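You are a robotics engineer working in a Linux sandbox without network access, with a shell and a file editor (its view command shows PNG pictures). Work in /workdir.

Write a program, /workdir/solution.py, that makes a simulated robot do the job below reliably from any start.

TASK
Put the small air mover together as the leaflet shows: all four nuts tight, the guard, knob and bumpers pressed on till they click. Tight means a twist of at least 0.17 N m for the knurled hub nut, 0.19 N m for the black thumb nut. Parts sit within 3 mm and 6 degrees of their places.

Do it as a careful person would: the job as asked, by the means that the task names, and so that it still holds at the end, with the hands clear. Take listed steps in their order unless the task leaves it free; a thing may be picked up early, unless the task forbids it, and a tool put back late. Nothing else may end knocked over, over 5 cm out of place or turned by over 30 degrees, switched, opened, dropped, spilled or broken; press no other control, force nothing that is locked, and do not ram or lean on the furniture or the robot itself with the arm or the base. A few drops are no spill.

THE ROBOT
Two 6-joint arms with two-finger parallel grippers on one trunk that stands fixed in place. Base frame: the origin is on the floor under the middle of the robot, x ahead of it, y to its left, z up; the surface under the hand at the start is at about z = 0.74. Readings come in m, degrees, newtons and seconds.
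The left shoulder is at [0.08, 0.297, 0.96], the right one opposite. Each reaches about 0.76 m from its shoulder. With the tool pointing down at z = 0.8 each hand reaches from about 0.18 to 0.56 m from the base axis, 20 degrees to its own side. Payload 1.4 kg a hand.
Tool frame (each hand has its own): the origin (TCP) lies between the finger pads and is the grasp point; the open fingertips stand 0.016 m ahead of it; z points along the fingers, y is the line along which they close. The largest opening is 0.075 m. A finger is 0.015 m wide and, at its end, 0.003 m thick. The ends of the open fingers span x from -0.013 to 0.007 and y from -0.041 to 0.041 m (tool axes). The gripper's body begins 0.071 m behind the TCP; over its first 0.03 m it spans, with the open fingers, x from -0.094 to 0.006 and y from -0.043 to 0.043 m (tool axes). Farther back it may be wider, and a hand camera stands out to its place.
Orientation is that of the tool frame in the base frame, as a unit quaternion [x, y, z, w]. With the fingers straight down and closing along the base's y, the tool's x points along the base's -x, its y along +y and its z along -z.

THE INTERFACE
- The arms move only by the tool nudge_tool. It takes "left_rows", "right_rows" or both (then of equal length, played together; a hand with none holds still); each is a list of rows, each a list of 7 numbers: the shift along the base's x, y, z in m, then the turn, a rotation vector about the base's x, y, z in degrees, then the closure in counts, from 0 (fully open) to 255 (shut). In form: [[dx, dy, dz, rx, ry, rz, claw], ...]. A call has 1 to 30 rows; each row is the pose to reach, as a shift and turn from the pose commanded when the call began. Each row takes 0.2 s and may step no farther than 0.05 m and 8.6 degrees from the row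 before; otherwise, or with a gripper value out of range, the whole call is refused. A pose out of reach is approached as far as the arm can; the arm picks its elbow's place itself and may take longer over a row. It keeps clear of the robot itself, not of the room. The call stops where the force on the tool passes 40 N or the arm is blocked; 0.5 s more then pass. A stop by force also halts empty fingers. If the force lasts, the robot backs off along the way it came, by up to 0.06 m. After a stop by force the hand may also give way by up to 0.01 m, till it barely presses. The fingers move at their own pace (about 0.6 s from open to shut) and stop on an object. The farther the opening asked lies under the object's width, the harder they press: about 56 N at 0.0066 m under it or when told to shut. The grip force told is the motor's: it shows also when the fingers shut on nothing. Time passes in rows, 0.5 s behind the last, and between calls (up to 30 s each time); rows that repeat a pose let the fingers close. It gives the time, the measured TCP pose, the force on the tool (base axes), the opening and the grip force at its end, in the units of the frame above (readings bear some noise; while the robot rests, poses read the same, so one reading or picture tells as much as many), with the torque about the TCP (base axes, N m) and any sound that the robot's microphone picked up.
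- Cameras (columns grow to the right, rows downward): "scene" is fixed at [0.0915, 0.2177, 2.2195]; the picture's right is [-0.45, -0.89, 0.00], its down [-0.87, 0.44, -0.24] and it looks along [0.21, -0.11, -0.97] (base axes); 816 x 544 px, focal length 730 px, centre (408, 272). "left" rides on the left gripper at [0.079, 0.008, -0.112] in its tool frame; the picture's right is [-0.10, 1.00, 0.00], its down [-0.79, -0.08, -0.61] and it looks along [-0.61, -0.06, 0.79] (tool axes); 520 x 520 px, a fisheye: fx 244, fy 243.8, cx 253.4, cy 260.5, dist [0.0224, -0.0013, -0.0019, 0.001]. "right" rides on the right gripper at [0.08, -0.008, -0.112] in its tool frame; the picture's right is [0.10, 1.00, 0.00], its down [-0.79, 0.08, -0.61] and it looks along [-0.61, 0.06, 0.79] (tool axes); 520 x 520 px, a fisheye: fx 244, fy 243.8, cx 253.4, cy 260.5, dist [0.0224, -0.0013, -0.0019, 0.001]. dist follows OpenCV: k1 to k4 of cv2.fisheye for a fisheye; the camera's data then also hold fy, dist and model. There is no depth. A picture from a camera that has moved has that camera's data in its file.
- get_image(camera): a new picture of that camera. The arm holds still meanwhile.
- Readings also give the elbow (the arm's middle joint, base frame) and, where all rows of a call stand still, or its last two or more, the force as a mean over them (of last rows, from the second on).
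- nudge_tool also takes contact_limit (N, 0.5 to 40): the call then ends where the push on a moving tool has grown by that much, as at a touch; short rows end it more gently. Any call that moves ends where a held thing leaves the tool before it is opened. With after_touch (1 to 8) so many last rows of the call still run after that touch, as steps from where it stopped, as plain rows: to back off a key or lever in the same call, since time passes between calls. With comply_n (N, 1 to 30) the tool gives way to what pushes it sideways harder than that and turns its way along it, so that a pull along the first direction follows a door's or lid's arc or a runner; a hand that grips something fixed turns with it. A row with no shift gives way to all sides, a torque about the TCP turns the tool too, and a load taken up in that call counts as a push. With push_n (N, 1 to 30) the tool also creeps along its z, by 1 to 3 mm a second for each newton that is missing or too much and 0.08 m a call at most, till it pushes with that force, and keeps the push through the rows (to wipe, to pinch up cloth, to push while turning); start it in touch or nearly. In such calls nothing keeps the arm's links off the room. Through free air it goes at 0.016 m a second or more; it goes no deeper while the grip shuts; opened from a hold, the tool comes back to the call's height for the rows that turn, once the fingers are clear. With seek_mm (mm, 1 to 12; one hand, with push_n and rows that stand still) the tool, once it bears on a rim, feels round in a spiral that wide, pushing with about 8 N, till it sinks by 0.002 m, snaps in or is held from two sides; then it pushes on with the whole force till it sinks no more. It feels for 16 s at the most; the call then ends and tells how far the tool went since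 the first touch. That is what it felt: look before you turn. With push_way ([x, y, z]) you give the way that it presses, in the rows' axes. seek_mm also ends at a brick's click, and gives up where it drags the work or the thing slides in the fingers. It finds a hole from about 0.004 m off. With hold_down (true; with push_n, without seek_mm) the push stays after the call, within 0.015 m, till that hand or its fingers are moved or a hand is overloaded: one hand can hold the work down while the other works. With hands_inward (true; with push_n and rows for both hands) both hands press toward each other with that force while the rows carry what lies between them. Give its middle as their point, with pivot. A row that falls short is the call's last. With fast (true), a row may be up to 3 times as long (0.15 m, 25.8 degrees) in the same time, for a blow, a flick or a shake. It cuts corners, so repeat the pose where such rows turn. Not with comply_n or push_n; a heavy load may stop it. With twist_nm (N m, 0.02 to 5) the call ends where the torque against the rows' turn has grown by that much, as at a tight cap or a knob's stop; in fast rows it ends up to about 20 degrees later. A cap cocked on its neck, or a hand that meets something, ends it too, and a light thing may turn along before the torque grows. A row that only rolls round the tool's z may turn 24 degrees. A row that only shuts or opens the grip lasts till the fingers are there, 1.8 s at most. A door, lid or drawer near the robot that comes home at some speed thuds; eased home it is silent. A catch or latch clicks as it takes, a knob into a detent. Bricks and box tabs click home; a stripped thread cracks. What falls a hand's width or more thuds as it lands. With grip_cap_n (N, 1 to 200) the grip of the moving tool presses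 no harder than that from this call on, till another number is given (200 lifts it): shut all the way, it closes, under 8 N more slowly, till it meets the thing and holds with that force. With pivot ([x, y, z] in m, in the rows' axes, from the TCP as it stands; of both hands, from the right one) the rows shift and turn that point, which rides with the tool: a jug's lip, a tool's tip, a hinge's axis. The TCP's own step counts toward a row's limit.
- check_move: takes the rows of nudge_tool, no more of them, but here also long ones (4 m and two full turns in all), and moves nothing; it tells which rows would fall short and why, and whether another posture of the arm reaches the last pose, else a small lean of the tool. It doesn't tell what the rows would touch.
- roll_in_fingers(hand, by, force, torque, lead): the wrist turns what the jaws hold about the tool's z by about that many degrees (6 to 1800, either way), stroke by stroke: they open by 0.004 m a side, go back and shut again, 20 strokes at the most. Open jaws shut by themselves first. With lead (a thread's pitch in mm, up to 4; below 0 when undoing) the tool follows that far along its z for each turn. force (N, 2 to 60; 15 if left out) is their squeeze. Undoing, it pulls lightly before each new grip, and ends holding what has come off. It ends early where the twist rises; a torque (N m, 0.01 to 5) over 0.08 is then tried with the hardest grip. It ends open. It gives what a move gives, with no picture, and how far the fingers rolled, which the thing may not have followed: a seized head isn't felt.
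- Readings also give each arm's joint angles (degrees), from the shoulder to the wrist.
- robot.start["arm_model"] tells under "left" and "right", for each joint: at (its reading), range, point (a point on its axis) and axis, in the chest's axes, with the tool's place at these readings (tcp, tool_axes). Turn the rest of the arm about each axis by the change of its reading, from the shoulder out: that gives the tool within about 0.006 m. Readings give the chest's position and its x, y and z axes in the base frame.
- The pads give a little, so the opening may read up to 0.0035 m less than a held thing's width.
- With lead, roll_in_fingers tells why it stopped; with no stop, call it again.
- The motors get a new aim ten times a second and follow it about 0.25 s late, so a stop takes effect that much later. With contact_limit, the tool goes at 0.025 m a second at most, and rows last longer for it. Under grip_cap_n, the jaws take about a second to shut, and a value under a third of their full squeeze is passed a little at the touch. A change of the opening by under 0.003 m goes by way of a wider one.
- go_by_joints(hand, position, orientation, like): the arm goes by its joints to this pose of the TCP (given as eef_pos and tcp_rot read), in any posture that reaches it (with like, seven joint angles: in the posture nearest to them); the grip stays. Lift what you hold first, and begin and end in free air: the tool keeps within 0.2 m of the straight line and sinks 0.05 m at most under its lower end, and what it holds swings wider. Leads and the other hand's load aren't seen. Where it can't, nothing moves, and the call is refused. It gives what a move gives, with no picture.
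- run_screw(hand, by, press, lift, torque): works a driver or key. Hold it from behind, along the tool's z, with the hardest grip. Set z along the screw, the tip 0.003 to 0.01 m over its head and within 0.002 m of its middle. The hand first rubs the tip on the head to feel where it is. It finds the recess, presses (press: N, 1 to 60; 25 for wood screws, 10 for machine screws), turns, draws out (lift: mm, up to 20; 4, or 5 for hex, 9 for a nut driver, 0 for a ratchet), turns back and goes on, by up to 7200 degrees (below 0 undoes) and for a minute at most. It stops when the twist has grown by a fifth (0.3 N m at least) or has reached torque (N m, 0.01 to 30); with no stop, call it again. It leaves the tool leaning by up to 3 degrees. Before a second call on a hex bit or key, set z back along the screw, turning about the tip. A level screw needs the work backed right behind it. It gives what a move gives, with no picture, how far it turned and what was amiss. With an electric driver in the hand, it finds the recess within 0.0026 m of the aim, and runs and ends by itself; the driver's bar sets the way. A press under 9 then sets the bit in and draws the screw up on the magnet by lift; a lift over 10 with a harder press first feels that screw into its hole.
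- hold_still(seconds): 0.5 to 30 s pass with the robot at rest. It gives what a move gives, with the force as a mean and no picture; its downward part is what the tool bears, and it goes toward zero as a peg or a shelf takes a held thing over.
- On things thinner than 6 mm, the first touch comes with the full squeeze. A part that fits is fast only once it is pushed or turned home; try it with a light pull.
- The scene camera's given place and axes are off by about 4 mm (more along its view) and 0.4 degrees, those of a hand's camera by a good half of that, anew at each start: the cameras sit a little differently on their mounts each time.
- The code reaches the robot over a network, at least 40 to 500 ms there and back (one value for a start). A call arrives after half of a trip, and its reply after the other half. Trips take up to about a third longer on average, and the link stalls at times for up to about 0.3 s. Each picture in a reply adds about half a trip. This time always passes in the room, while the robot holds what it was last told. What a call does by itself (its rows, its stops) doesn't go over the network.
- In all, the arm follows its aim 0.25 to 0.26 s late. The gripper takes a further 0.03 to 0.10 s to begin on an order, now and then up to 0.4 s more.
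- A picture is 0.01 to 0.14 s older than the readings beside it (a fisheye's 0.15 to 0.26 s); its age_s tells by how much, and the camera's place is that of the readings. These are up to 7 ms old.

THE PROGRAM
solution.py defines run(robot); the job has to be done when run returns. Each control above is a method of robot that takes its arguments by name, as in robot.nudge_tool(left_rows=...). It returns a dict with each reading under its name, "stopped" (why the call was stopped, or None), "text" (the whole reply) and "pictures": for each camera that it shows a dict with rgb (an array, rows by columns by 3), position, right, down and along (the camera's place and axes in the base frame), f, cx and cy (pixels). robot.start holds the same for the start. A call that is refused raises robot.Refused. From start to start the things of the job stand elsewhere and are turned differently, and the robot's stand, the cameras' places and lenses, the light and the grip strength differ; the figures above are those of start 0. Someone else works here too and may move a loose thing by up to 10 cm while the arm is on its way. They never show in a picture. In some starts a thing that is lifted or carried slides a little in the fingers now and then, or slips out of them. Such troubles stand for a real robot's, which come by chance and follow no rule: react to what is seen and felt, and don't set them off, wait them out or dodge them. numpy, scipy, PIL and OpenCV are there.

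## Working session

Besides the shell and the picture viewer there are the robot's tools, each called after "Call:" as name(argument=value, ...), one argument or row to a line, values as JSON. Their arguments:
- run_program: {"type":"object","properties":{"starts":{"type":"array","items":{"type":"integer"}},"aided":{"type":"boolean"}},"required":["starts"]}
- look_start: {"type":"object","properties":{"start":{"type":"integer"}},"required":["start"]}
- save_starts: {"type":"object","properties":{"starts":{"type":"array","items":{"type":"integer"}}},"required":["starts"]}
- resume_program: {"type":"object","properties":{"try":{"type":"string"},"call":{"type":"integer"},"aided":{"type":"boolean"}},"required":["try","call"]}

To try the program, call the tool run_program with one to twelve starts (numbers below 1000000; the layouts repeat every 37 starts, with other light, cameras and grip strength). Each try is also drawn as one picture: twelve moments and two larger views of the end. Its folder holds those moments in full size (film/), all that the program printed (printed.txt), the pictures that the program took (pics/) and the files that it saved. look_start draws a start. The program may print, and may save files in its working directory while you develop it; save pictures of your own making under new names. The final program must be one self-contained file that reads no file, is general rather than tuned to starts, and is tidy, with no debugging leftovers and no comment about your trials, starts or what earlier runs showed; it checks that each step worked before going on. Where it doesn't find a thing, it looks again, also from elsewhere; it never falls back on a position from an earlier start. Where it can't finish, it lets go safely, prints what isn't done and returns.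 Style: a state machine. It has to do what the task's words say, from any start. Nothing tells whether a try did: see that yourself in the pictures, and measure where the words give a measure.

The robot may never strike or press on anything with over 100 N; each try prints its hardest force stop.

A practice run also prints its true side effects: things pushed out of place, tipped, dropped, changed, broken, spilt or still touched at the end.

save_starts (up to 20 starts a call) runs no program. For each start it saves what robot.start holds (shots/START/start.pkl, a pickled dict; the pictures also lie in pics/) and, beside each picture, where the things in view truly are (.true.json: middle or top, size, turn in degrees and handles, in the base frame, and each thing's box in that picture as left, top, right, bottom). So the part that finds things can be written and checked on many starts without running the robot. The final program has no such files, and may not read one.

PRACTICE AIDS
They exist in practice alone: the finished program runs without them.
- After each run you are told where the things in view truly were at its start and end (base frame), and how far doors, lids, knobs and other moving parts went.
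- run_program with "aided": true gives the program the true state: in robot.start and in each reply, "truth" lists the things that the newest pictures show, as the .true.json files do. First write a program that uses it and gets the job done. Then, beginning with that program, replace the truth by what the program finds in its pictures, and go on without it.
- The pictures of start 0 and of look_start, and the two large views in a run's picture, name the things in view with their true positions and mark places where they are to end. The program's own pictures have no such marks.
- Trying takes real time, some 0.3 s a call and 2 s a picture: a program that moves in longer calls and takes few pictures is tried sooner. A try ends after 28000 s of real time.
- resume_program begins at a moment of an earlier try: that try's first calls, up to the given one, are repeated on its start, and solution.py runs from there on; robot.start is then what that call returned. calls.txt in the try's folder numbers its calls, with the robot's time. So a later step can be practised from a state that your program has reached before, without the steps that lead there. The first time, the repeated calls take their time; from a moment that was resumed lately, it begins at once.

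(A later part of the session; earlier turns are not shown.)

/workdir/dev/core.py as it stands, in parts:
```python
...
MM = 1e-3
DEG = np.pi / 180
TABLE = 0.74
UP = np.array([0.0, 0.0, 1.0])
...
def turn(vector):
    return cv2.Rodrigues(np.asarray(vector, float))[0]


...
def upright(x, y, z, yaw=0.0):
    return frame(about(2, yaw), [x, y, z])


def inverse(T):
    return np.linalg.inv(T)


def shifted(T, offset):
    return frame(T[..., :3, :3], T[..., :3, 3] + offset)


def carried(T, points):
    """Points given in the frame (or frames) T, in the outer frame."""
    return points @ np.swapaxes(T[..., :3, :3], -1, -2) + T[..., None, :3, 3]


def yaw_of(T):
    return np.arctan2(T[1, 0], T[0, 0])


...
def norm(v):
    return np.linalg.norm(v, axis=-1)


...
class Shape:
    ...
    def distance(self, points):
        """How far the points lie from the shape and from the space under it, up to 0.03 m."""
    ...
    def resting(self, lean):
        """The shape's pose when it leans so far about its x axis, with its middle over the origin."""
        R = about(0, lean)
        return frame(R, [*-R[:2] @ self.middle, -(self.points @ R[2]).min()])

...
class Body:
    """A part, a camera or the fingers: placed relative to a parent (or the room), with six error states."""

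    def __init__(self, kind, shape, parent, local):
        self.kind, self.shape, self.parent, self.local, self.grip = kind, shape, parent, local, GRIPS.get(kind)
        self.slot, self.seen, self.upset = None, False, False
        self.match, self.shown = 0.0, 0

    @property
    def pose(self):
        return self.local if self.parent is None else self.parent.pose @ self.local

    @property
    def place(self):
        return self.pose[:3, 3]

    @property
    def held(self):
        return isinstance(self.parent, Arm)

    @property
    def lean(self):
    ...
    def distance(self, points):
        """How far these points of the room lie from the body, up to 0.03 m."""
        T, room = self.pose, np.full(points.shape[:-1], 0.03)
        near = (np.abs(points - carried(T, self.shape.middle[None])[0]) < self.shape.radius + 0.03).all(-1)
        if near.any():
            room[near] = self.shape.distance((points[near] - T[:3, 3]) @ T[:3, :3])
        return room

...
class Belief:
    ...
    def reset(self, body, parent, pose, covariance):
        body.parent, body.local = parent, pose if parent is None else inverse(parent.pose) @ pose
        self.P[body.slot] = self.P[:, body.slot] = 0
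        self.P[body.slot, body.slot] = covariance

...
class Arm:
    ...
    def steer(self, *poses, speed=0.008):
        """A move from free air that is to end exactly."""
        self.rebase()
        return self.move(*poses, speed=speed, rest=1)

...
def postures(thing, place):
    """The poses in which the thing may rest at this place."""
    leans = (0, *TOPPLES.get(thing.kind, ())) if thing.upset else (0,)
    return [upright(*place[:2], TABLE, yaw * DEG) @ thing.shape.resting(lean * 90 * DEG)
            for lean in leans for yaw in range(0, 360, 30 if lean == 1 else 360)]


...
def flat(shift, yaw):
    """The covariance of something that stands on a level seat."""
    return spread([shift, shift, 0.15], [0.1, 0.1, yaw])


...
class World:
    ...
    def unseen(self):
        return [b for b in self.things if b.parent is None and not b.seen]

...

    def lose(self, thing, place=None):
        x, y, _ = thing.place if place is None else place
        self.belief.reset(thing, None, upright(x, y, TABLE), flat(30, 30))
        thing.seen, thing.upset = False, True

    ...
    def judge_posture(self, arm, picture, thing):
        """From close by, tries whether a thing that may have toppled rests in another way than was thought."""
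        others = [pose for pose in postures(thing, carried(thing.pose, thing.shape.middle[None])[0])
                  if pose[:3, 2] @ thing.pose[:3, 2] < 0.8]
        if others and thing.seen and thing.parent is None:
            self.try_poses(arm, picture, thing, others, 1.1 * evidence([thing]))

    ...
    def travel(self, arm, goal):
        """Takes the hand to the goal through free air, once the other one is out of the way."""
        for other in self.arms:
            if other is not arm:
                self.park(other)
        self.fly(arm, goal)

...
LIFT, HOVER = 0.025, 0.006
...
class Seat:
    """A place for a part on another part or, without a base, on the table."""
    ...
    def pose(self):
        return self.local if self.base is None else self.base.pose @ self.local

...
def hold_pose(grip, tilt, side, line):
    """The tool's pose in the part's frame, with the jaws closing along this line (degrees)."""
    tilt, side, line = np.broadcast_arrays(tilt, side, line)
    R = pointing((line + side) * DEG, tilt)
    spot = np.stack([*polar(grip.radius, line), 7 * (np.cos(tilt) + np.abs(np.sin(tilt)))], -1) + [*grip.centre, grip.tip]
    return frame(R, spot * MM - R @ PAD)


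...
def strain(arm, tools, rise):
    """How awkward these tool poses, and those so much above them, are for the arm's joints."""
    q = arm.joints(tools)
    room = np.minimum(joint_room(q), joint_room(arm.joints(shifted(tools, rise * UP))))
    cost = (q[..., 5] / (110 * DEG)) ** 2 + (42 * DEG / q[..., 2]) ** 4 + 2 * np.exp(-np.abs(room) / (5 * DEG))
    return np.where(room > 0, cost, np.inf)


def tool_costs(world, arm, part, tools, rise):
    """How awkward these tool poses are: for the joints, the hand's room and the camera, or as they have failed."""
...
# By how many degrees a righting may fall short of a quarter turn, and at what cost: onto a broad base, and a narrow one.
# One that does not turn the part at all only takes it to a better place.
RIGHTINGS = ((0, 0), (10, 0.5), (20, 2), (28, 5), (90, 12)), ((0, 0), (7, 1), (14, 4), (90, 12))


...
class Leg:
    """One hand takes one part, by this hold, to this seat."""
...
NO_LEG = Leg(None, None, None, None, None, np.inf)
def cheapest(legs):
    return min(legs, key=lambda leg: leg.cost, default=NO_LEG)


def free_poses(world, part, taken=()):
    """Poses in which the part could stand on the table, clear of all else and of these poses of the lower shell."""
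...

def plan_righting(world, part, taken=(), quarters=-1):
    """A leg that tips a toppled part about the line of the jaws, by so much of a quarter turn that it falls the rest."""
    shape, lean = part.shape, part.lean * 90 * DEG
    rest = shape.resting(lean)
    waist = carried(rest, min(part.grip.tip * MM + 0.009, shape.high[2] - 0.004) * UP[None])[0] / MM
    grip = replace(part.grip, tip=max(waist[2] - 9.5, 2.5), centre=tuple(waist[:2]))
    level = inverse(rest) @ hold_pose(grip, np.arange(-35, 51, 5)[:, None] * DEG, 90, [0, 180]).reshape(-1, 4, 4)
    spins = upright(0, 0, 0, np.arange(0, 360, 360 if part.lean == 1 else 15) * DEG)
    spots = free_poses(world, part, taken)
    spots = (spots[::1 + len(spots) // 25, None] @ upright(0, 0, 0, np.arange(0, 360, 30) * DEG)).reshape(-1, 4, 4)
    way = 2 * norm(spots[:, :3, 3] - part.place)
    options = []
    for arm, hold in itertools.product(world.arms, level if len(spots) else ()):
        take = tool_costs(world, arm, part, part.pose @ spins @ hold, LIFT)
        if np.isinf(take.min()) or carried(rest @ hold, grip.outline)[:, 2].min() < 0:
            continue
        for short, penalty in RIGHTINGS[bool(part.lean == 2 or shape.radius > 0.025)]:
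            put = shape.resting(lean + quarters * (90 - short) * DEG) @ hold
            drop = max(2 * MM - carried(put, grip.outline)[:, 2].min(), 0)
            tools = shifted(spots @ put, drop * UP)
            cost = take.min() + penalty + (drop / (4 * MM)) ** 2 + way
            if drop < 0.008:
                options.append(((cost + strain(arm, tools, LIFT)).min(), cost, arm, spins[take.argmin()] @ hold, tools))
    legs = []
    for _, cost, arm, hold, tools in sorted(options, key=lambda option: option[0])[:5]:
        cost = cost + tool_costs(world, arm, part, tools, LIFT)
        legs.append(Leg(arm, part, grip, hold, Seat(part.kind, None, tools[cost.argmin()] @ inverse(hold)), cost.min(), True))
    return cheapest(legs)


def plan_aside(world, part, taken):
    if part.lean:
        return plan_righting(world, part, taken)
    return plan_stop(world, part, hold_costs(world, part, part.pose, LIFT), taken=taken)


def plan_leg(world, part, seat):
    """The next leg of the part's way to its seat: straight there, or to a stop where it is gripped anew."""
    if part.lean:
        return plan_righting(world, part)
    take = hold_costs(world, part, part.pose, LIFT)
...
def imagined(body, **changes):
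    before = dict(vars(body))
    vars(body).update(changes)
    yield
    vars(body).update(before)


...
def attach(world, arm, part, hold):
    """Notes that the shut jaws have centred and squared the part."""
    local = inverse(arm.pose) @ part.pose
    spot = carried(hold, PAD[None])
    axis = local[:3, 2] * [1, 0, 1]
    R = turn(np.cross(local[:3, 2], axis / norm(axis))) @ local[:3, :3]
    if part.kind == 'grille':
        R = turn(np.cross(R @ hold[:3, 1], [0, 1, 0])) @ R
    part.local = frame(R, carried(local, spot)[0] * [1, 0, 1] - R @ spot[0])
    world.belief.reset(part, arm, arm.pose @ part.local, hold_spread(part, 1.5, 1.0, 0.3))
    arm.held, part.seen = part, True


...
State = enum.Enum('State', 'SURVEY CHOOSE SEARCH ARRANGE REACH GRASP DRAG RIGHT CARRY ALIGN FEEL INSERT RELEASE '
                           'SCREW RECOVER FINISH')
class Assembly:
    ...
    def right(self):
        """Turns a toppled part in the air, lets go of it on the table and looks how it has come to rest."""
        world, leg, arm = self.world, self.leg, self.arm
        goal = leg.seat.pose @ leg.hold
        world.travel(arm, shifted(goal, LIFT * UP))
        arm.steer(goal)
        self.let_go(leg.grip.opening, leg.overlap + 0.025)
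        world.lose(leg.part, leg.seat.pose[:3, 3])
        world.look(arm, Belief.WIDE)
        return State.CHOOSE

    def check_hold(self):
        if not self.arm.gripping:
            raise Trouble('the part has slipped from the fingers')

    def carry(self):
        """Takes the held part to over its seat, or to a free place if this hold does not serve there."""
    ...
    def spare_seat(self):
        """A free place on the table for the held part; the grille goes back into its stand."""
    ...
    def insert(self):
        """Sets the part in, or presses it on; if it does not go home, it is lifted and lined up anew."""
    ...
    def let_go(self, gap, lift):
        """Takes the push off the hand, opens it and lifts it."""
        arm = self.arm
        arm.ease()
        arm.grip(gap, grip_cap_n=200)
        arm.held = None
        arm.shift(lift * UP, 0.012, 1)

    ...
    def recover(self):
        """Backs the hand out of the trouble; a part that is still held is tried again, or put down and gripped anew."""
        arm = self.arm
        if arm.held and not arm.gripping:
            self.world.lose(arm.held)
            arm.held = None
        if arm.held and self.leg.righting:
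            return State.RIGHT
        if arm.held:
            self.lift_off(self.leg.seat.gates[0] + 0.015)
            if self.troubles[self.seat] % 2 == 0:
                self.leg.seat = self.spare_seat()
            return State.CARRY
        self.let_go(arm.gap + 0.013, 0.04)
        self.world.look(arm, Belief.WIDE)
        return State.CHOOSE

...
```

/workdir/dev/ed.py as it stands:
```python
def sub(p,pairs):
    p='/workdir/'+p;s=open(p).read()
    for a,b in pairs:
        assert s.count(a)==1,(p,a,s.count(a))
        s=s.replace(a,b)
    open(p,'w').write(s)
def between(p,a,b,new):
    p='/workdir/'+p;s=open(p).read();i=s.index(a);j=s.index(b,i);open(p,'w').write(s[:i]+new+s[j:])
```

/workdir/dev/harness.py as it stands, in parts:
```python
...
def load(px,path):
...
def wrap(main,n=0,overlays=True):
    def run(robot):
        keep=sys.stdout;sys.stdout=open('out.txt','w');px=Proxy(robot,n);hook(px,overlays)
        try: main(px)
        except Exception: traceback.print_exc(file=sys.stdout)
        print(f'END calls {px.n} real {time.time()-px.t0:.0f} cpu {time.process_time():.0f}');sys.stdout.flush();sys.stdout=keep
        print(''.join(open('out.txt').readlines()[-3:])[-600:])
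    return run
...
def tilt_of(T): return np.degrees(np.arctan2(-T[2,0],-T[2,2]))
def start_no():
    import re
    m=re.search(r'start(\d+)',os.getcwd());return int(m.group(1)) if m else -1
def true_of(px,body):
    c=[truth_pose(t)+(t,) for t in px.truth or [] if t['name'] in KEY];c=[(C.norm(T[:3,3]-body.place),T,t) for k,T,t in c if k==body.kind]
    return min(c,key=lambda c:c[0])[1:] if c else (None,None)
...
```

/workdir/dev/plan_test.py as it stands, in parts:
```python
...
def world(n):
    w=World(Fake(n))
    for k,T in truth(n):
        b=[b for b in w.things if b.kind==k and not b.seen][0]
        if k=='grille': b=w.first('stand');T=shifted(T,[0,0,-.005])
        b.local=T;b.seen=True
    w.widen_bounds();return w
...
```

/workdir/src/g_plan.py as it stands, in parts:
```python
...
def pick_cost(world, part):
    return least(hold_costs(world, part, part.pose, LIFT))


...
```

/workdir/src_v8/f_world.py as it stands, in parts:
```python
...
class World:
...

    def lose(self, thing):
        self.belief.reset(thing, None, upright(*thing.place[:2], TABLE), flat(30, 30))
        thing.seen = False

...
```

```bash
cd /workdir/dev; export OMP_NUM_THREADS=1 OPENBLAS_NUM_THREADS=1; cat ed.py; cat > e1.py <<'E'
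from ed import *
between('src/g_plan.py','def plan_righting(','def plan_aside(','''def plan_righting(world, part, taken=(), quarters=-1):
    """A leg that tips a toppled part about the line of the jaws, by so much of a quarter turn that it falls the rest.

    Where no hand can do that, the leg takes the part as it lies to a place where one can.
    """
    shape, lean = part.shape, part.lean * 90 * DEG
    rest = shape.resting(lean)
    waist = carried(rest, min(part.grip.tip * MM + 0.009, shape.high[2] - 0.004) * UP[None])[0] / MM
    across = replace(part.grip, tip=max(waist[2] - 9.5, 2.5), centre=tuple(waist[:2]))
    ways = [(across, line, RIGHTINGS[bool(part.lean == 2 or shape.radius > 0.025)] + (AS_IT_LIES,)) for line in (0, 180)]
    if part.lean == 1:
        ways += [(replace(across, width=shape.high[2] / MM, centre=O), line, (AS_IT_LIES,)) for line in (90, 270)]
    spins = upright(0, 0, 0, np.arange(0, 360, 360 if part.lean == 1 else 15) * DEG)
    spots = free_poses(world, part, taken)
    spots = (spots[::1 + len(spots) // 25, None] @ upright(0, 0, 0, np.arange(0, 360, 30) * DEG)).reshape(-1, 4, 4)
    if not len(spots):
        return NO_LEG
    way = 2 * norm(spots[:, :3, 3] - part.place)
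    onward = np.min([strain(arm, spots @ hold_pose(across, -25 * DEG, 90, 180), LIFT) for arm in world.arms], 0)
    options = []
    for arm, (grip, line, rightings), tilt in itertools.product(world.arms, ways, np.arange(-35, 51, 5) * DEG):
        hold = inverse(rest) @ hold_pose(grip, tilt, 90, line)
        with imagined(part, grip=grip):
            take = tool_costs(world, arm, part, part.pose @ spins @ hold, LIFT)
        for short, penalty in rightings if np.isfinite(take.min()) else ():
            put = shape.resting(lean + quarters * (90 - short) * DEG) @ hold
            drop = max(2 * MM - carried(put, grip.outline)[:, 2].min(), 0)
            tools = shifted(spots @ put, drop * UP)
            cost = take.min() + penalty + (drop / (4 * MM)) ** 2 + way + (onward if short == 90 else 0)
            if drop < 0.008:
                leg = Leg(arm, part, grip, spins[take.argmin()] @ hold, None, (cost + strain(arm, tools, LIFT)).min(), True)
                options.append((leg, cost, tools))
    legs = []
    for leg, cost, tools in sorted(options, key=lambda option: option[0].cost)[:5]:
        cost = cost + tool_costs(world, leg.arm, part, tools, LIFT)
        legs.append(replace(leg, seat=Seat(part.kind, None, tools[cost.argmin()] @ inverse(leg.hold)), cost=cost.min()))
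    return cheapest(legs)


''')
sub('src/g_plan.py',[('''# One that does not turn the part at all only takes it to a better place.
RIGHTINGS = ((0, 0), (10, 0.5), (20, 2), (28, 5), (90, 12)), ((0, 0), (7, 1), (14, 4), (90, 12))
''','''RIGHTINGS = ((0, 0), (10, 0.5), (20, 2), (28, 5)), ((0, 0), (7, 1), (14, 4))
AS_IT_LIES = 90, 12
''')])
sub('src/h_states.py',[('''    axis = local[:3, 2] * [1, 0, 1]
    R = turn(np.cross(local[:3, 2], axis / norm(axis))) @ local[:3, :3]
''','''    axis = local[:3, 2] * [1, 0, 1]
    R = local[:3, :3] if part.lean else turn(np.cross(local[:3, 2], axis / norm(axis))) @ local[:3, :3]
'''),
('''        world.travel(arm, shifted(goal, LIFT * UP))
        arm.steer(goal)
        self.let_go(leg.grip.opening, leg.overlap + 0.025)
        world.lose(leg.part, leg.seat.pose[:3, 3])
''','''        world.travel(arm, shifted(goal, LIFT * UP))
        self.check_hold()
        arm.steer(goal)
        self.let_go(leg.grip.opening, leg.overlap + 0.025)
        world.belief.reset(leg.part, None, leg.seat.pose, flat(30, 30))
        world.lose(leg.part)
'''),
('''            if arm.held:
                self.leg.seat = self.spare_seat()
                self.carry()
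''','''            if arm.held and self.leg.righting:
                self.right()
            elif arm.held:
                self.leg.seat = self.spare_seat()
                self.carry()
''')])
sub('src/f_world.py',[('''    def lose(self, thing, place=None):
        x, y, _ = thing.place if place is None else place
        self.belief.reset(thing, None, upright(x, y, TABLE), flat(30, 30))
''','''    def lose(self, thing):
        self.belief.reset(thing, None, upright(*thing.middle[:2], TABLE), flat(30, 30))
'''),('''postures(thing, carried(thing.pose, thing.shape.middle[None])[0])
                  if pose[:3, 2]''','''postures(thing, thing.middle) if pose[:3, 2]''')])
sub('src/c_vision.py',[('''    @property
    def held(self):''','''    @property
    def middle(self):
        return carried(self.pose, self.shape.middle[None])[0]

    @property
    def held(self):'''),('np.abs(points - carried(T, self.shape.middle[None])[0])','np.abs(points - self.middle)')])
E
PYTHONPATH=. python e1.py; python build.py; timeout 500 python t41.py 2>&1 | tail -12 | cut -c1-400
cat > cov.py <<'E'
from harness import *
from core import *
import glob
rng=np.random.default_rng(1)
res=collections.Counter()
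for d in sorted(glob.glob('../runs/022_start*'))[:int(sys.argv[2])]:
    snaps=sorted(glob.glob(d+'/snap/*.pkl'))
    for f in snaps:
        A,st=load(None,f)
        if A.settled is not None and st==State.CHOOSE: break
    w=A.world;kind=sys.argv[1]
    c=[b for b in w.things if b.kind==kind and b.parent is None and b.seen]
    if not c: continue
    p=c[0];a=p.place.copy();b=A.shell.place.copy();p.upset=True
    for k in range(6):
        while True:
            x=a+(b-a)*rng.uniform(0,1)+rng.normal(0,.04,3)
            p.local=upright(x[0],x[1],TABLE,rng.uniform(0,6.28))@p.shape.resting(int(sys.argv[3])*90*DEG)
            pts=carried(p.pose,p.shape.points)
            if min(o.distance(pts).min() for o in w.things if o is not p)>0 and x[0]>.2: break
        room=min(o.distance(pts).min() for o in w.things if o is not p)
        out=[];t=time.time()
        while p.lean and len(out)<5:
            l=plan_righting(w,p)
            if not np.isfinite(l.cost): out.append('X');break
            ln=np.degrees(np.arccos(np.clip(l.seat.pose[2,2],-1,1)))
            out.append(f"{l.arm.name[0]}{tilt_of(p.pose@l.hold):.0f}>{tilt_of(l.seat.pose@l.hold):.0f}:{ln:.0f}/{l.cost:.0f}")
            q=round(ln/90);T=l.seat.pose;m=carried(T,p.shape.middle[None])[0]
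            p.local=upright(m[0],m[1],TABLE,yaw_of(T))@p.shape.resting(q*90*DEG)
        res['X' if out[-1]=='X' else len(out)]+=1
        print(d[-2:],x[:2],f'room {room*1e3:.0f}',out,f'{time.time()-t:.1f}s')
print(res)
E
timeout 500 python cov.py mount 12 1 | cut -c1-200 | tail -75
```

```text
def sub(p,pairs):
    p='/workdir/'+p;s=open(p).read()
    for a,b in pairs:
        assert s.count(a)==1,(p,a,s.count(a))
        s=s.replace(a,b)
    open(p,'w').write(s)
def between(p,a,b,new):
    p='/workdir/'+p;s=open(p).read();i=s.index(a);j=s.index(b,i);open(p,'w').write(s[:i]+new+s[j:])
022_start52 State.CHOOSE 112 2.331494092941284 True 1 [[0.42 0.54 0.75]] [0.82 0.57 0.  ] 0.7588527532012626 54
0.6127655506134033 6.624161094805842 ('left', np.float64(-9.99630172020299), np.float64(52.0), array([0.39, 0.53, 0.74]), array([0.41, 0.23, 0.88]))
022_start41 State.CHOOSE 522 5.091927766799927 True 1 [[0.57 0.05 0.75]] [0.87 0.5  0.  ] 0.7970197011940894 31
0.2624938488006592 15.01429641796393 ('left', np.float64(29.999651619570155), np.float64(29.999999999999996), array([0.36, 0.32, 0.75]), array([0.5 , 0.87, 0.  ]))
37 [0.46 0.13] room 22 ['l35>35:90/13', 'l-25>55:10/2'] 1.8s
37 [0.4  0.16] room 22 ['r35>-35:20/5'] 0.6s
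37 [0.42 0.12] room 10 ['l50>50:90/14', 'l-25>55:10/2'] 1.1s
37 [0.41 0.12] room 9 ['l-5>-5:90/19', 'r30>-40:20/7'] 1.3s
37 [0.51 0.07] room 5 ['X'] 0.2s
37 [0.43 0.12] room 9 ['l40>40:90/15', 'r30>-40:20/8'] 0.9s
40 [0.5  0.17] room 30 ['l45>-35:10/2'] 0.4s
40 [0.48 0.17] room 30 ['l-25>55:10/3'] 0.5s
40 [0.56 0.19] room 21 ['l50>-30:10/2'] 0.3s
40 [0.57 0.22] room 11 ['l45>-35:10/6'] 0.3s
40 [0.47 0.06] room 10 ['l30>-40:20/8'] 0.4s
40 [0.55 0.2 ] room 30 ['l30>30:90/14', 'l-30>50:10/2'] 0.8s
41 [0.44 0.1 ] room 3 ['l-10>-10:90/20', 'l-15>55:20/4'] 1.1s
41 [0.3  0.16] room 30 ['l-10>-10:90/13', 'l-15>55:20/4'] 1.2s
41 [0.38 0.13] room 18 ['l50>-30:10/2'] 0.5s
41 [0.41 0.16] room 6 ['l-5>57:28/10'] 0.5s
41 [0.36 0.22] room 29 ['l40>-40:10/2'] 0.5s
41 [0.38 0.23] room 30 ['l-35>45:10/2'] 0.5s
44 [0.32 0.05] room 15 ['l45>45:90/14', 'l-15>55:20/3'] 1.0s
44 [0.29 0.2 ] room 17 ['l50>-30:10/2'] 0.5s
44 [0.28 0.09] room 30 ['l40>-40:10/3'] 0.5s
44 [0.47 0.14] room 2 ['X'] 0.2s
44 [0.32 0.06] room 19 ['l50>-30:10/3'] 0.5s
44 [0.25 0.1 ] room 30 ['l30>-40:20/4'] 0.5s
48 [0.45 0.08] room 12 ['l-25>-25:90/14', 'r40>-30:20/4'] 1.1s
48 [0.39 0.13] room 30 ['l50>-30:10/2'] 0.5s
48 [0.46 0.1 ] room 27 ['l-25>55:10/3'] 0.5s
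48 [0.45 0.12] room 22 ['l45>-35:10/3'] 0.5s
48 [0.55 0.  ] room 30 ['l45>45:90/14', 'r-5>-5:90/13', 'r-5>-5:90/13', 'r-5>-5:90/13', 'r-5>-5:90/13'] 2.6s
48 [0.5  0.02] room 9 ['X'] 0.4s
49 [0.42 0.07] room 15 ['l50>-20:20/4'] 0.5s
49 [0.39 0.2 ] room 30 ['l50>-20:20/3'] 0.5s
49 [0.45 0.14] room 30 ['l50>-20:20/3'] 0.6s
49 [0.5  0.08] room 4 ['X'] 0.4s
49 [0.39 0.06] room 23 ['l35>35:90/13', 'l-15>55:20/3'] 1.4s
49 [0.41 0.06] room 18 ['l45>45:90/14', 'l-25>55:10/3'] 1.2s
52 [0.3  0.16] room 30 ['r40>-40:10/4'] 0.6s
52 [0.39 0.11] room 3 ['X'] 0.3s
52 [0.42 0.13] room 30 ['l40>-40:10/2'] 0.5s
52 [0.37 0.16] room 30 ['l-10>52:28/7'] 0.7s
52 [0.41 0.11] room 19 ['r25>-37:28/9'] 0.5s
52 [0.34 0.14] room 21 ['l-30>50:10/3'] 0.8s
54 [0.4  0.28] room 30 ['l-25>55:10/3'] 0.9s
54 [0.39 0.24] room 26 ['l40>-40:10/3'] 0.7s
54 [0.42 0.15] room 7 ['X'] 0.4s
54 [0.4  0.38] room 30 ['l-30>50:10/2'] 0.9s
54 [0.48 0.3 ] room 12 ['l-15>55:20/4'] 0.8s
54 [0.49 0.16] room 11 ['l-0>-0:90/21', 'l-10>52:28/7'] 1.0s
58 [0.42 0.1 ] room 27 ['l-5>-5:90/14', 'r50>-30:10/2'] 1.3s
58 [0.45 0.11] room 30 ['l20>-42:28/12'] 0.6s
58 [0.46 0.08] room 30 ['l20>-42:28/8'] 0.5s
58 [0.45 0.11] room 30 ['l10>10:90/13', 'r35>-35:20/4'] 1.4s
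58 [0.32 0.1 ] room 24 ['l25>-37:28/6'] 0.8s
58 [0.43 0.09] room 25 ['l40>40:90/14', 'l30>-40:20/5'] 1.5s
61 [ 0.52 -0.25] room 15 ['r20>20:90/14', 'r-30>50:10/2'] 0.9s
61 [ 0.39 -0.14] room 8 ['r50>50:90/16', 'r-5>57:28/11'] 1.4s
61 [ 0.41 -0.27] room 17 ['r50>-30:10/3'] 0.6s
61 [ 0.4  -0.22] room 12 ['r50>50:90/15', 'r-30>50:10/2'] 1.4s
61 [ 0.41 -0.32] room 30 ['r-30>50:10/2'] 0.8s
61 [ 0.36 -0.17] room 30 ['r30>30:90/14', 'r-30>50:10/2'] 1.5s
63 [0.47 0.11] room 17 ['l40>40:90/14', 'l-15>55:20/4'] 1.1s
63 [0.51 0.15] room 29 ['l30>30:90/14', 'l-15>55:20/4'] 1.2s
63 [0.59 0.19] room 30 ['l50>-30:10/2'] 0.4s
63 [0.47 0.17] room 30 ['l-20>50:20/3'] 0.5s
63 [0.48 0.12] room 13 ['l50>-30:10/3'] 0.4s
63 [0.42 0.09] room 11 ['l40>-40:10/3'] 0.5s
64 [0.36 0.18] room 20 ['l5>5:90/13', 'l-15>55:20/3'] 1.4s
64 [0.39 0.09] room 10 ['l30>-40:20/9'] 0.7s
64 [0.35 0.05] room 5 ['l-15>55:20/7'] 0.9s
64 [0.36 0.12] room 13 ['r30>-40:20/9'] 0.9s
64 [0.39 0.23] room 29 ['l30>30:90/13', 'l-25>55:10/2'] 1.5s
64 [0.32 0.13] room 9 ['l30>30:90/14', 'l-25>55:10/2'] 1.4s
Counter({1: 41, 2: 24, 'X': 6, 5: 1})
```

```bash
cd /workdir/dev; export OMP_NUM_THREADS=1 OPENBLAS_NUM_THREADS=1; cat > e2.py <<'E'
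from ed import *
sub('src/g_plan.py',[('''    onward = np.min([strain(arm, spots @ hold_pose(across, -25 * DEG, 90, 180), LIFT) for arm in world.arms], 0)
''','''    onward = np.min([tool_costs(world, arm, part, spots @ hold_pose(across, -25 * DEG, 90, 180), LIFT) for arm in world.arms], 0)
''')])
E
PYTHONPATH=. python e2.py; python build.py; timeout 500 python cov.py mount 6 1 | cut -c1-200 | grep '^48\|Coun'; for k in knob bumper capacitor nut; do timeout 200 python cov.py $k 3 1 | tail -7 | cut -c1-150; done;  for k in knob bumper capacitor nut; do timeout 200 python cov.py $k 2 2 | tail -5| cut -c1-150; done
cat > topple.py <<'E'
from harness import *
S=C.State
class Top(Dev):
    tasks=[];part=None;phase=0;count=0
    def choose(s):
        w=s.world
        while True:
            if s.part is None:
                if not s.tasks: return S.FINISH
                kind,s.target=s.tasks.pop(0);c=[b for b in w.things if b.kind==kind and b.parent is None and (b.seen or b.upset)]
                if not c: continue
                s.part=min(c,key=lambda b:(not b.upset,C.pick_cost(w,b)));s.phase=0;s.count=0;w.failures.clear();s.troubles.clear();print('@ TASK',kind,s.target)
            p=s.part;s.count+=1
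            if s.count>12: print('@ GIVEUP',p.kind);s.part=None;continue
            if not p.seen:
                o=[b for b in w.things if b.kind==p.kind and b.seen and b.parent is None and b.upset]
                s.wanted=p.kind;return S.SEARCH
            if s.phase==0 and p.lean>=s.target: s.phase=1
            if s.phase==1 and p.lean==0:
                T,t=true_of(s.robot,p);print('@ DONE',p.kind,t and t['tilt']);s.part=None;continue
            keep=C.RIGHTINGS,C.AS_IT_LIES
            if s.phase==0: C.RIGHTINGS=(((0,0),(10,1),(15,3)),)*2;C.AS_IT_LIES=(90,50)
            s.leg=C.plan_righting(w,p,(),1 if s.phase==0 else -1);C.RIGHTINGS,C.AS_IT_LIES=keep
            if np.isfinite(s.leg.cost): return S.REACH
            print('@ NOPLAN',p.kind,p.lean);s.part=None
E
cat > /workdir/solution.py <<'E'
import sys;sys.path.insert(0,'/workdir/dev')
from topple import *
def main(px):
    A,st=load(px,'/workdir/runs/022_start52/snap/0110.pkl');A.__class__=Top;A.skip=False;A.limit=1e9
    [b for b in A.world.unseen() if b.kind=='mount'][0].upset=True
    A.tasks=[('mount',0),('knob',1)];A.run(st)
run=wrap(main,110,True)
E
```

```text
48 [0.45 0.08] room 12 ['l-15>-15:90/15', 'l-35>45:10/2'] 1.7s
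48 [0.39 0.13] room 30 ['l50>-30:10/2'] 0.8s
48 [0.46 0.1 ] room 27 ['l-25>55:10/3'] 0.8s
48 [0.45 0.12] room 22 ['l45>-35:10/3'] 0.9s
48 [0.55 0.  ] room 30 ['l45>45:90/14', 'l-25>55:10/2'] 1.6s
48 [0.5  0.02] room 9 ['X'] 0.5s
Counter({1: 20, 2: 12, 'X': 4})
41 [0.22 0.02] room 30 ['l-30>-30:90/22', 'l-35>55:0/1'] 1.6s
41 [0.3  0.05] room 15 ['l50>50:90/18', 'l-25>55:10/2'] 1.6s
41 [0.29 0.01] room 7 ['X'] 0.7s
41 [0.22 0.02] room 30 ['l-25>-25:90/14', 'l-25>55:10/2'] 2.4s
41 [ 0.28 -0.01] room 11 ['l5>5:90/20', 'l-25>55:10/2'] 2.2s
41 [ 0.29 -0.02] room 5 ['X'] 1.0s
Counter({2: 8, 1: 6, 'X': 4})
41 [0.32 0.04] room 8 ['X'] 0.6s
41 [0.32 0.08] room 18 ['l25>-45:20/12'] 0.8s
41 [0.27 0.13] room 30 ['l40>-40:10/2'] 0.8s
41 [0.26 0.05] room 3 ['r-5>57:28/13'] 0.7s
41 [0.35 0.08] room 8 ['r-10>-10:90/23', 'r-25>55:10/2'] 1.3s
41 [0.31 0.03] room 9 ['X'] 0.6s
Counter({1: 9, 2: 6, 'X': 3})
41 [ 0.39 -0.29] room 4 ['X'] 0.4s
41 [ 0.4  -0.19] room 30 ['r-30>60:0/1'] 0.9s
41 [ 0.32 -0.4 ] room 30 ['r-30>60:0/1'] 0.7s
41 [ 0.35 -0.32] room 8 ['r-20>63:7/2'] 0.9s
41 [ 0.33 -0.22] room 4 ['r-15>-15:90/15', 'r-35>55:0/1'] 1.4s
41 [ 0.3  -0.22] room 2 ['r40>-50:0/3'] 0.9s
Counter({1: 8, 'X': 6, 2: 4})
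41 [0.36 0.14] room 30 ['l50>-40:0/2'] 1.1s
41 [0.39 0.13] room 30 ['l-35>45:10/2'] 1.0s
41 [0.38 0.14] room 30 ['l50>-40:0/2'] 0.8s
41 [0.34 0.22] room 24 ['l40>-40:10/2'] 0.8s
41 [0.31 0.11] room 8 ['l45>-35:10/3'] 0.9s
41 [0.4  0.15] room 30 ['r50>-40:0/3'] 0.9s
Counter({1: 14, 2: 4})
40 [ 0.27 -0.28] room 30 ['l50>-40:90/2', 'l50>-40:0/2'] 2.5s
40 [ 0.35 -0.43] room 16 ['r-35>55:90/2', 'r50>-30:10/2'] 2.0s
40 [ 0.34 -0.3 ] room 8 ['r40>-43:97/6', 'r25>25:90/14', 'r-35>55:0/2'] 3.5s
40 [ 0.3  -0.36] room 12 ['r45>-38:97/4', 'r25>25:90/14', 'r-35>55:0/2'] 3.1s
Counter({2: 6, 3: 4, 4: 1, 'X': 1})
40 [0.51 0.2 ] room 30 ['l50>-40:90/2', 'l-35>55:0/1'] 1.2s
40 [0.45 0.05] room 19 ['l50>-40:90/2', 'l40>-40:10/2'] 1.6s
40 [0.4  0.09] room 20 ['l50>-40:90/3', 'l-35>55:0/1'] 1.5s
40 [0.44 0.17] room 30 ['l50>-40:90/2', 'l50>-40:0/2'] 1.3s
Counter({2: 10, 'X': 1, 3: 1})
40 [ 0.26 -0.25] room 30 ['r-35>55:90/2', 'r50>-40:0/1'] 1.6s
40 [ 0.31 -0.3 ] room 3 ['l50>-40:90/2', 'l-15>61:14/5'] 1.7s
40 [ 0.33 -0.38] room 28 ['r50>-40:90/3', 'r20>-56:14/11'] 1.1s
40 [ 0.42 -0.25] room 3 ['r45>-38:97/7', 'r30>30:90/14', 'r-30>60:0/2'] 1.6s
Counter({2: 11, 3: 1})
40 [0.44 0.06] room 17 ['l50>-40:90/2', 'l-35>45:10/2'] 1.3s
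40 [0.33 0.13] room 1 ['l45>-38:97/4', 'l20>-42:28/7'] 1.4s
40 [0.38 0.1 ] room 0 ['l-30>53:97/5', 'l50>-40:0/2'] 1.2s
40 [0.44 0.13] room 27 ['l50>-40:90/1', 'l-35>45:10/2'] 1.1s
Counter({2: 12})
```

Call:
resume_program(
  try="022_start52",
  call=110,
  aided=true,
)

```text
start 52: the program ran to its end; ended at 265 s after 28 calls; force stops 0; side effects: none; picture: runs/023_start52/film.png
truly, at the start (base frame, m): lower fan shell middle [0.527, -0.033, 0.792], turned 178.0 degrees; rubber motor mount middle [0.351, 0.535, 0.747], turned 79.0 degrees; rubber motor mount middle [0.385, 0.381, 0.747], turned -66.0 degrees; rubber motor mount middle [0.326, 0.009, 0.747], turned 171.0 degrees; fan motor middle [0.411, -0.273, 0.771], turned 80.0 degrees; white impeller middle [0.568, -0.271, 0.754], turned -79.0 degrees; green capacitor middle [0.327, -0.391, 0.763], turned -67.0 degrees; snout grille middle [0.585, -0.385, 0.784], turned -90.0 degrees; upper fan shell middle [0.63, 0.396, 0.771], turned 161.0 degrees; knurled hub nut middle [0.315, -0.208, 0.747], turned -92.0 degrees; inlet guard middle [0.435, -0.458, 0.753], turned -176.0 degrees; yellow speed knob middle [0.312, 0.108, 0.749], turned 14.0 degrees; black thumb nut middle [0.366, 0.104, 0.748], turned 43.0 degrees; black thumb nut middle [0.37, 0.298, 0.748], turned -13.0 degrees; black thumb nut middle [0.446, 0.252, 0.748], turned 53.0 degrees; rubber bumper middle [0.454, 0.404, 0.749], turned 56.0 degrees
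truly, at the end (base frame, m): lower fan shell middle [0.408, -0.027, 0.792], turned -93.0 degrees; rubber motor mount middle [0.384, 0.507, 0.747], turned 54.0 degrees; rubber motor mount middle [0.414, 0.032, 0.754], turned -118.0 degrees; fan motor middle [0.411, -0.273, 0.771], turned 80.0 degrees; white impeller middle [0.568, -0.271, 0.754], turned -79.0 degrees; green capacitor middle [0.327, -0.391, 0.763], turned -67.0 degrees; snout grille middle [0.585, -0.385, 0.784], turned -90.0 degrees; upper fan shell middle [0.63, 0.396, 0.771], turned 161.0 degrees; knurled hub nut middle [0.315, -0.208, 0.747], turned -92.0 degrees; inlet guard middle [0.435, -0.458, 0.753], turned -176.0 degrees; yellow speed knob middle [0.363, 0.189, 0.749], turned 127.0 degrees; black thumb nut middle [0.43, 0.147, 0.748], turned 44.0 degrees; black thumb nut middle [0.37, 0.298, 0.748], turned -13.0 degrees; black thumb nut middle [0.446, 0.252, 0.748], turned 53.0 degrees; rubber bumper middle [0.454, 0.404, 0.749], turned 56.0 degrees; rubber bumper middle [0.476, 0.181, 0.749], turned -75.0 degrees
Not done: mount, motor, impeller, hub nut, knob, capacitor, grille, upper, nut, nut, nut, bumper, bumper, bumper, guard
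@ 137-138 t259+6 cpu0 mount FINISH 
END calls 138 real 98 cpu 17
```

```bash
cd /workdir/runs/023_start52; cut -c1-260 out.txt | tail -70; ls ov
```

```text
@ TASK mount 0
@ 110-110 t202+0 cpu1 mount CHOOSE 
  #111 t205 l 7r [-11.14 100.84  37.26] 21d c186.0  -> [450.4 487.1 904.7] F[6.7 2.5 0. ] Mz-0.06 g20.2/0  
  #112 look l fin0.85/38
@ 110-112 t202+3 cpu2 mount SEARCH 
@ DONE mount 0
@ TASK knob 1
@ 112-112 t205+0 cpu2 mount CHOOSE knob l50 RIGHTING lean 0 tilts 50 -40 -> lean 90 cost 1.5 from [0.31 0.11] to [0.32 0.15] dyaw 106
  #113 t216 l 26r [-136.03 -380.69 -105.46] 148d c112.0  -> [314.7 108.4 798.4] F[ 2.1 -0.6 -2.2] Mz0.04 g42.1/0  
  #114 look l fin0.76/36 low0.72/256 kno0.83/42
@ 112-114 t205+11 cpu2 mount REACH 
  #115 t220 l 6r [ -2.68   2.13 -37.39] 1d c112.0  -> [311.9 107.1 765.1] F[0.9 1.2 2.7] Mz0.0 g42.1/0  
  #116 look l fin0.77/37 low0.69/181 kno0.82/38
  #117 t222 l 2r [-0.32  0.85 -1.89] 1d c112.0  -> [311.9 108.2 763.1] F[-0.1  0.8  1.5] Mz-0.04 g42.1/0  
  #118 t223 l 1r [0. 0. 0.] 0d c204.0 {'grip_cap_n': 200} -> [311.9 107.8 763.1] F[0.7 0.7 1.4] Mz-0.01 g26.1/58  
  #119 t224 l 4r [-0.62  0.23 26.79] 0d c204.0  -> [314.1 107.5 789.2] F[ 0.3 -1.  -3.5] Mz-0.06 g26.1/58  
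@ 114-119 t216+8 cpu1 mount GRASP gap 26.1
  #120 t230 l 26r [15.04 46.22 -7.42] 140d c204.0  -> [329.9 154.5 781.4] F[-3.6  0.6  1.5] Mz0.03 g26.1/58  
  #121 t232 l 6r [ -0.2   -0.59 -26.4 ] 1d c204.0  -> [326.5 155.  757.2] F[-0.6 -0.8  1.5] Mz-0.05 g26.1/58  
  #122 t233 l 1r [0.29 0.41 2.07] 1d c204.0  -> [326.1 155.2 757.2] F[ 3.3 -1.8 -1.1] Mz-0.05 g26.1/58  
  #123 t234 l 1r [0. 0. 0.] 0d c112.0 {'grip_cap_n': 200} -> [326.4 154.7 757.3] F[-0.4 -0.3 -1. ] Mz-0.01 g42.3/0  
  #124 t236 l 7r [-2.08  0.41 50.77] 1d c112.0  -> [325.6 154.8 805.1] F[ 0.4  1.  -3.2] Mz0.01 g42.3/0  
  #125 look l fin0.77/38 low0.77/594 kno0.83/35 mou0.85/41 mou0.84/41
@ 119-125 t224+12 cpu1 mount RIGHT  seen True lean 1 m0.83/35 TRUE ([0.323, 0.153, 0.754], 90)
@ 125-125 t236+0 cpu1 mount CHOOSE knob l65 RIGHTING lean 1 tilts -25 55 -> lean 10 cost 1.6 from [0.32 0.15] to [0.36 0.18] dyaw 0
  #126 t241 l 6r [ 1.2  -2.64 -4.66] 15d c112.0  -> [324.4 152.5 803.1] F[ 5.2 -0.2 -2. ] Mz-0.06 g42.3/0  
  #127 look l fin0.84/38 low0.77/579 kno0.84/29 mou0.85/41 mou0.85/41
@ 125-127 t236+5 cpu2 mount REACH  seen True lean 1 m0.84/29 TRUE ([0.323, 0.153, 0.754], 90)
  #128 t245 l 7r [ -1.96  -0.66 -45.44] 1d c112.0  -> [324.8 152.4 759.6] F[-0.1  0.3  2.5] Mz0.05 g42.3/0  
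  #129 look l fin0.85/38 low0.75/412 kno0.77/32 mou0.85/43 mou0.84/36
  #130 t247 l 1r [0. 0. 0.] 0d c204.0 {'grip_cap_n': 200} -> [323.7 153.  758.4] F[ 3.8 -0.4  2.4] Mz0.01 g26.7/58  
  #131 t249 l 4r [-0.74  0.19 29.22] 0d c204.0  -> [325.6 151.2 784. ] F[ 0.2  0.9 -2.8] Mz0.03 g26.7/58  
@ 127-131 t241+8 cpu1 mount GRASP gap 26.7
  #132 t253 l 18r [23.81 23.47  1.52] 79d c204.0  -> [345.  176.9 789. ] F[ 1.5 -0.1  2.3] Mz-0.06 g26.7/58  
  #133 t255 l 6r [  3.02  -1.2  -24.82] 0d c204.0  -> [348.5 178.2 764.5] F[-4.3  1.7  7. ] Mz-0.01 g26.7/58  
  #134 t256 l 2r [-0.69  3.83  0.06] 2d c204.0  -> [351.1 177.  765.3] F[-1.7  1.2  1.7] Mz0.02 g26.7/58  
  #135 t257 l 1r [0. 0. 0.] 0d c112.0 {'grip_cap_n': 200} -> [350.8 176.7 764.8] F[ 0.2 -0.1  2.4] Mz-0.01 g41.4/0  
  #136 t259 l 6r [ 0.32 -0.3  44.51] 0d c112.0  -> [350.6 177.3 806.7] F[ 0.3  0.4 -3.7] Mz-0.02 g41.4/0  
  #137 look l fin0.85/38 low0.73/78 kno0.79/43
@ 131-137 t249+10 cpu2 mount RIGHT  seen True lean 0 m0.79/43 TRUE ([0.363, 0.189, 0.749], 0)
@ DONE knob 0
@ 137-137 t259+0 cpu0 mount CHOOSE 
  #138 t265 l 14r [-87.1  301.75 155.56] 45d c112.0  -> [264.2 481.6 961.9] F[ 0.7 -0.6 -1. ] Mz0.02 g41.4/0  
Not done: mount, motor, impeller, hub nut, knob, capacitor, grille, upper, nut, nut, nut, bumper, bumper, bumper, guard
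@ 137-138 t259+6 cpu0 mount FINISH 
END calls 138 real 98 cpu 17
112.jpg
114.jpg
116.jpg
125.jpg
127.jpg
129.jpg
137.jpg
```

```bash
cd /workdir/dev; cat > /workdir/solution.py <<'E'
import sys;sys.path.insert(0,'/workdir/dev')
from topple import *
T=[[('mount',1),('nut',1),('bumper',2)],[('nut',2),('mount',1),('hub nut',1)],[('hub nut',2),('bumper',1),('mount',1)],[('capacitor',1),('knob',2),('mount',1)],[('bumper',2),('capacitor',2),('nut',1)],[('knob',2),('nut',2),('mount',1)],[('capacitor',2),('hub nut',1),('bumper',1)],[('mount',1),('hub nut',2),('capacitor',1)]]
def main(px):
    A=Top(px);A.tasks=T[start_no()%8];A.limit=900;A.run()
run=wrap(main,0,True)
E
```

```text
(no output)
```

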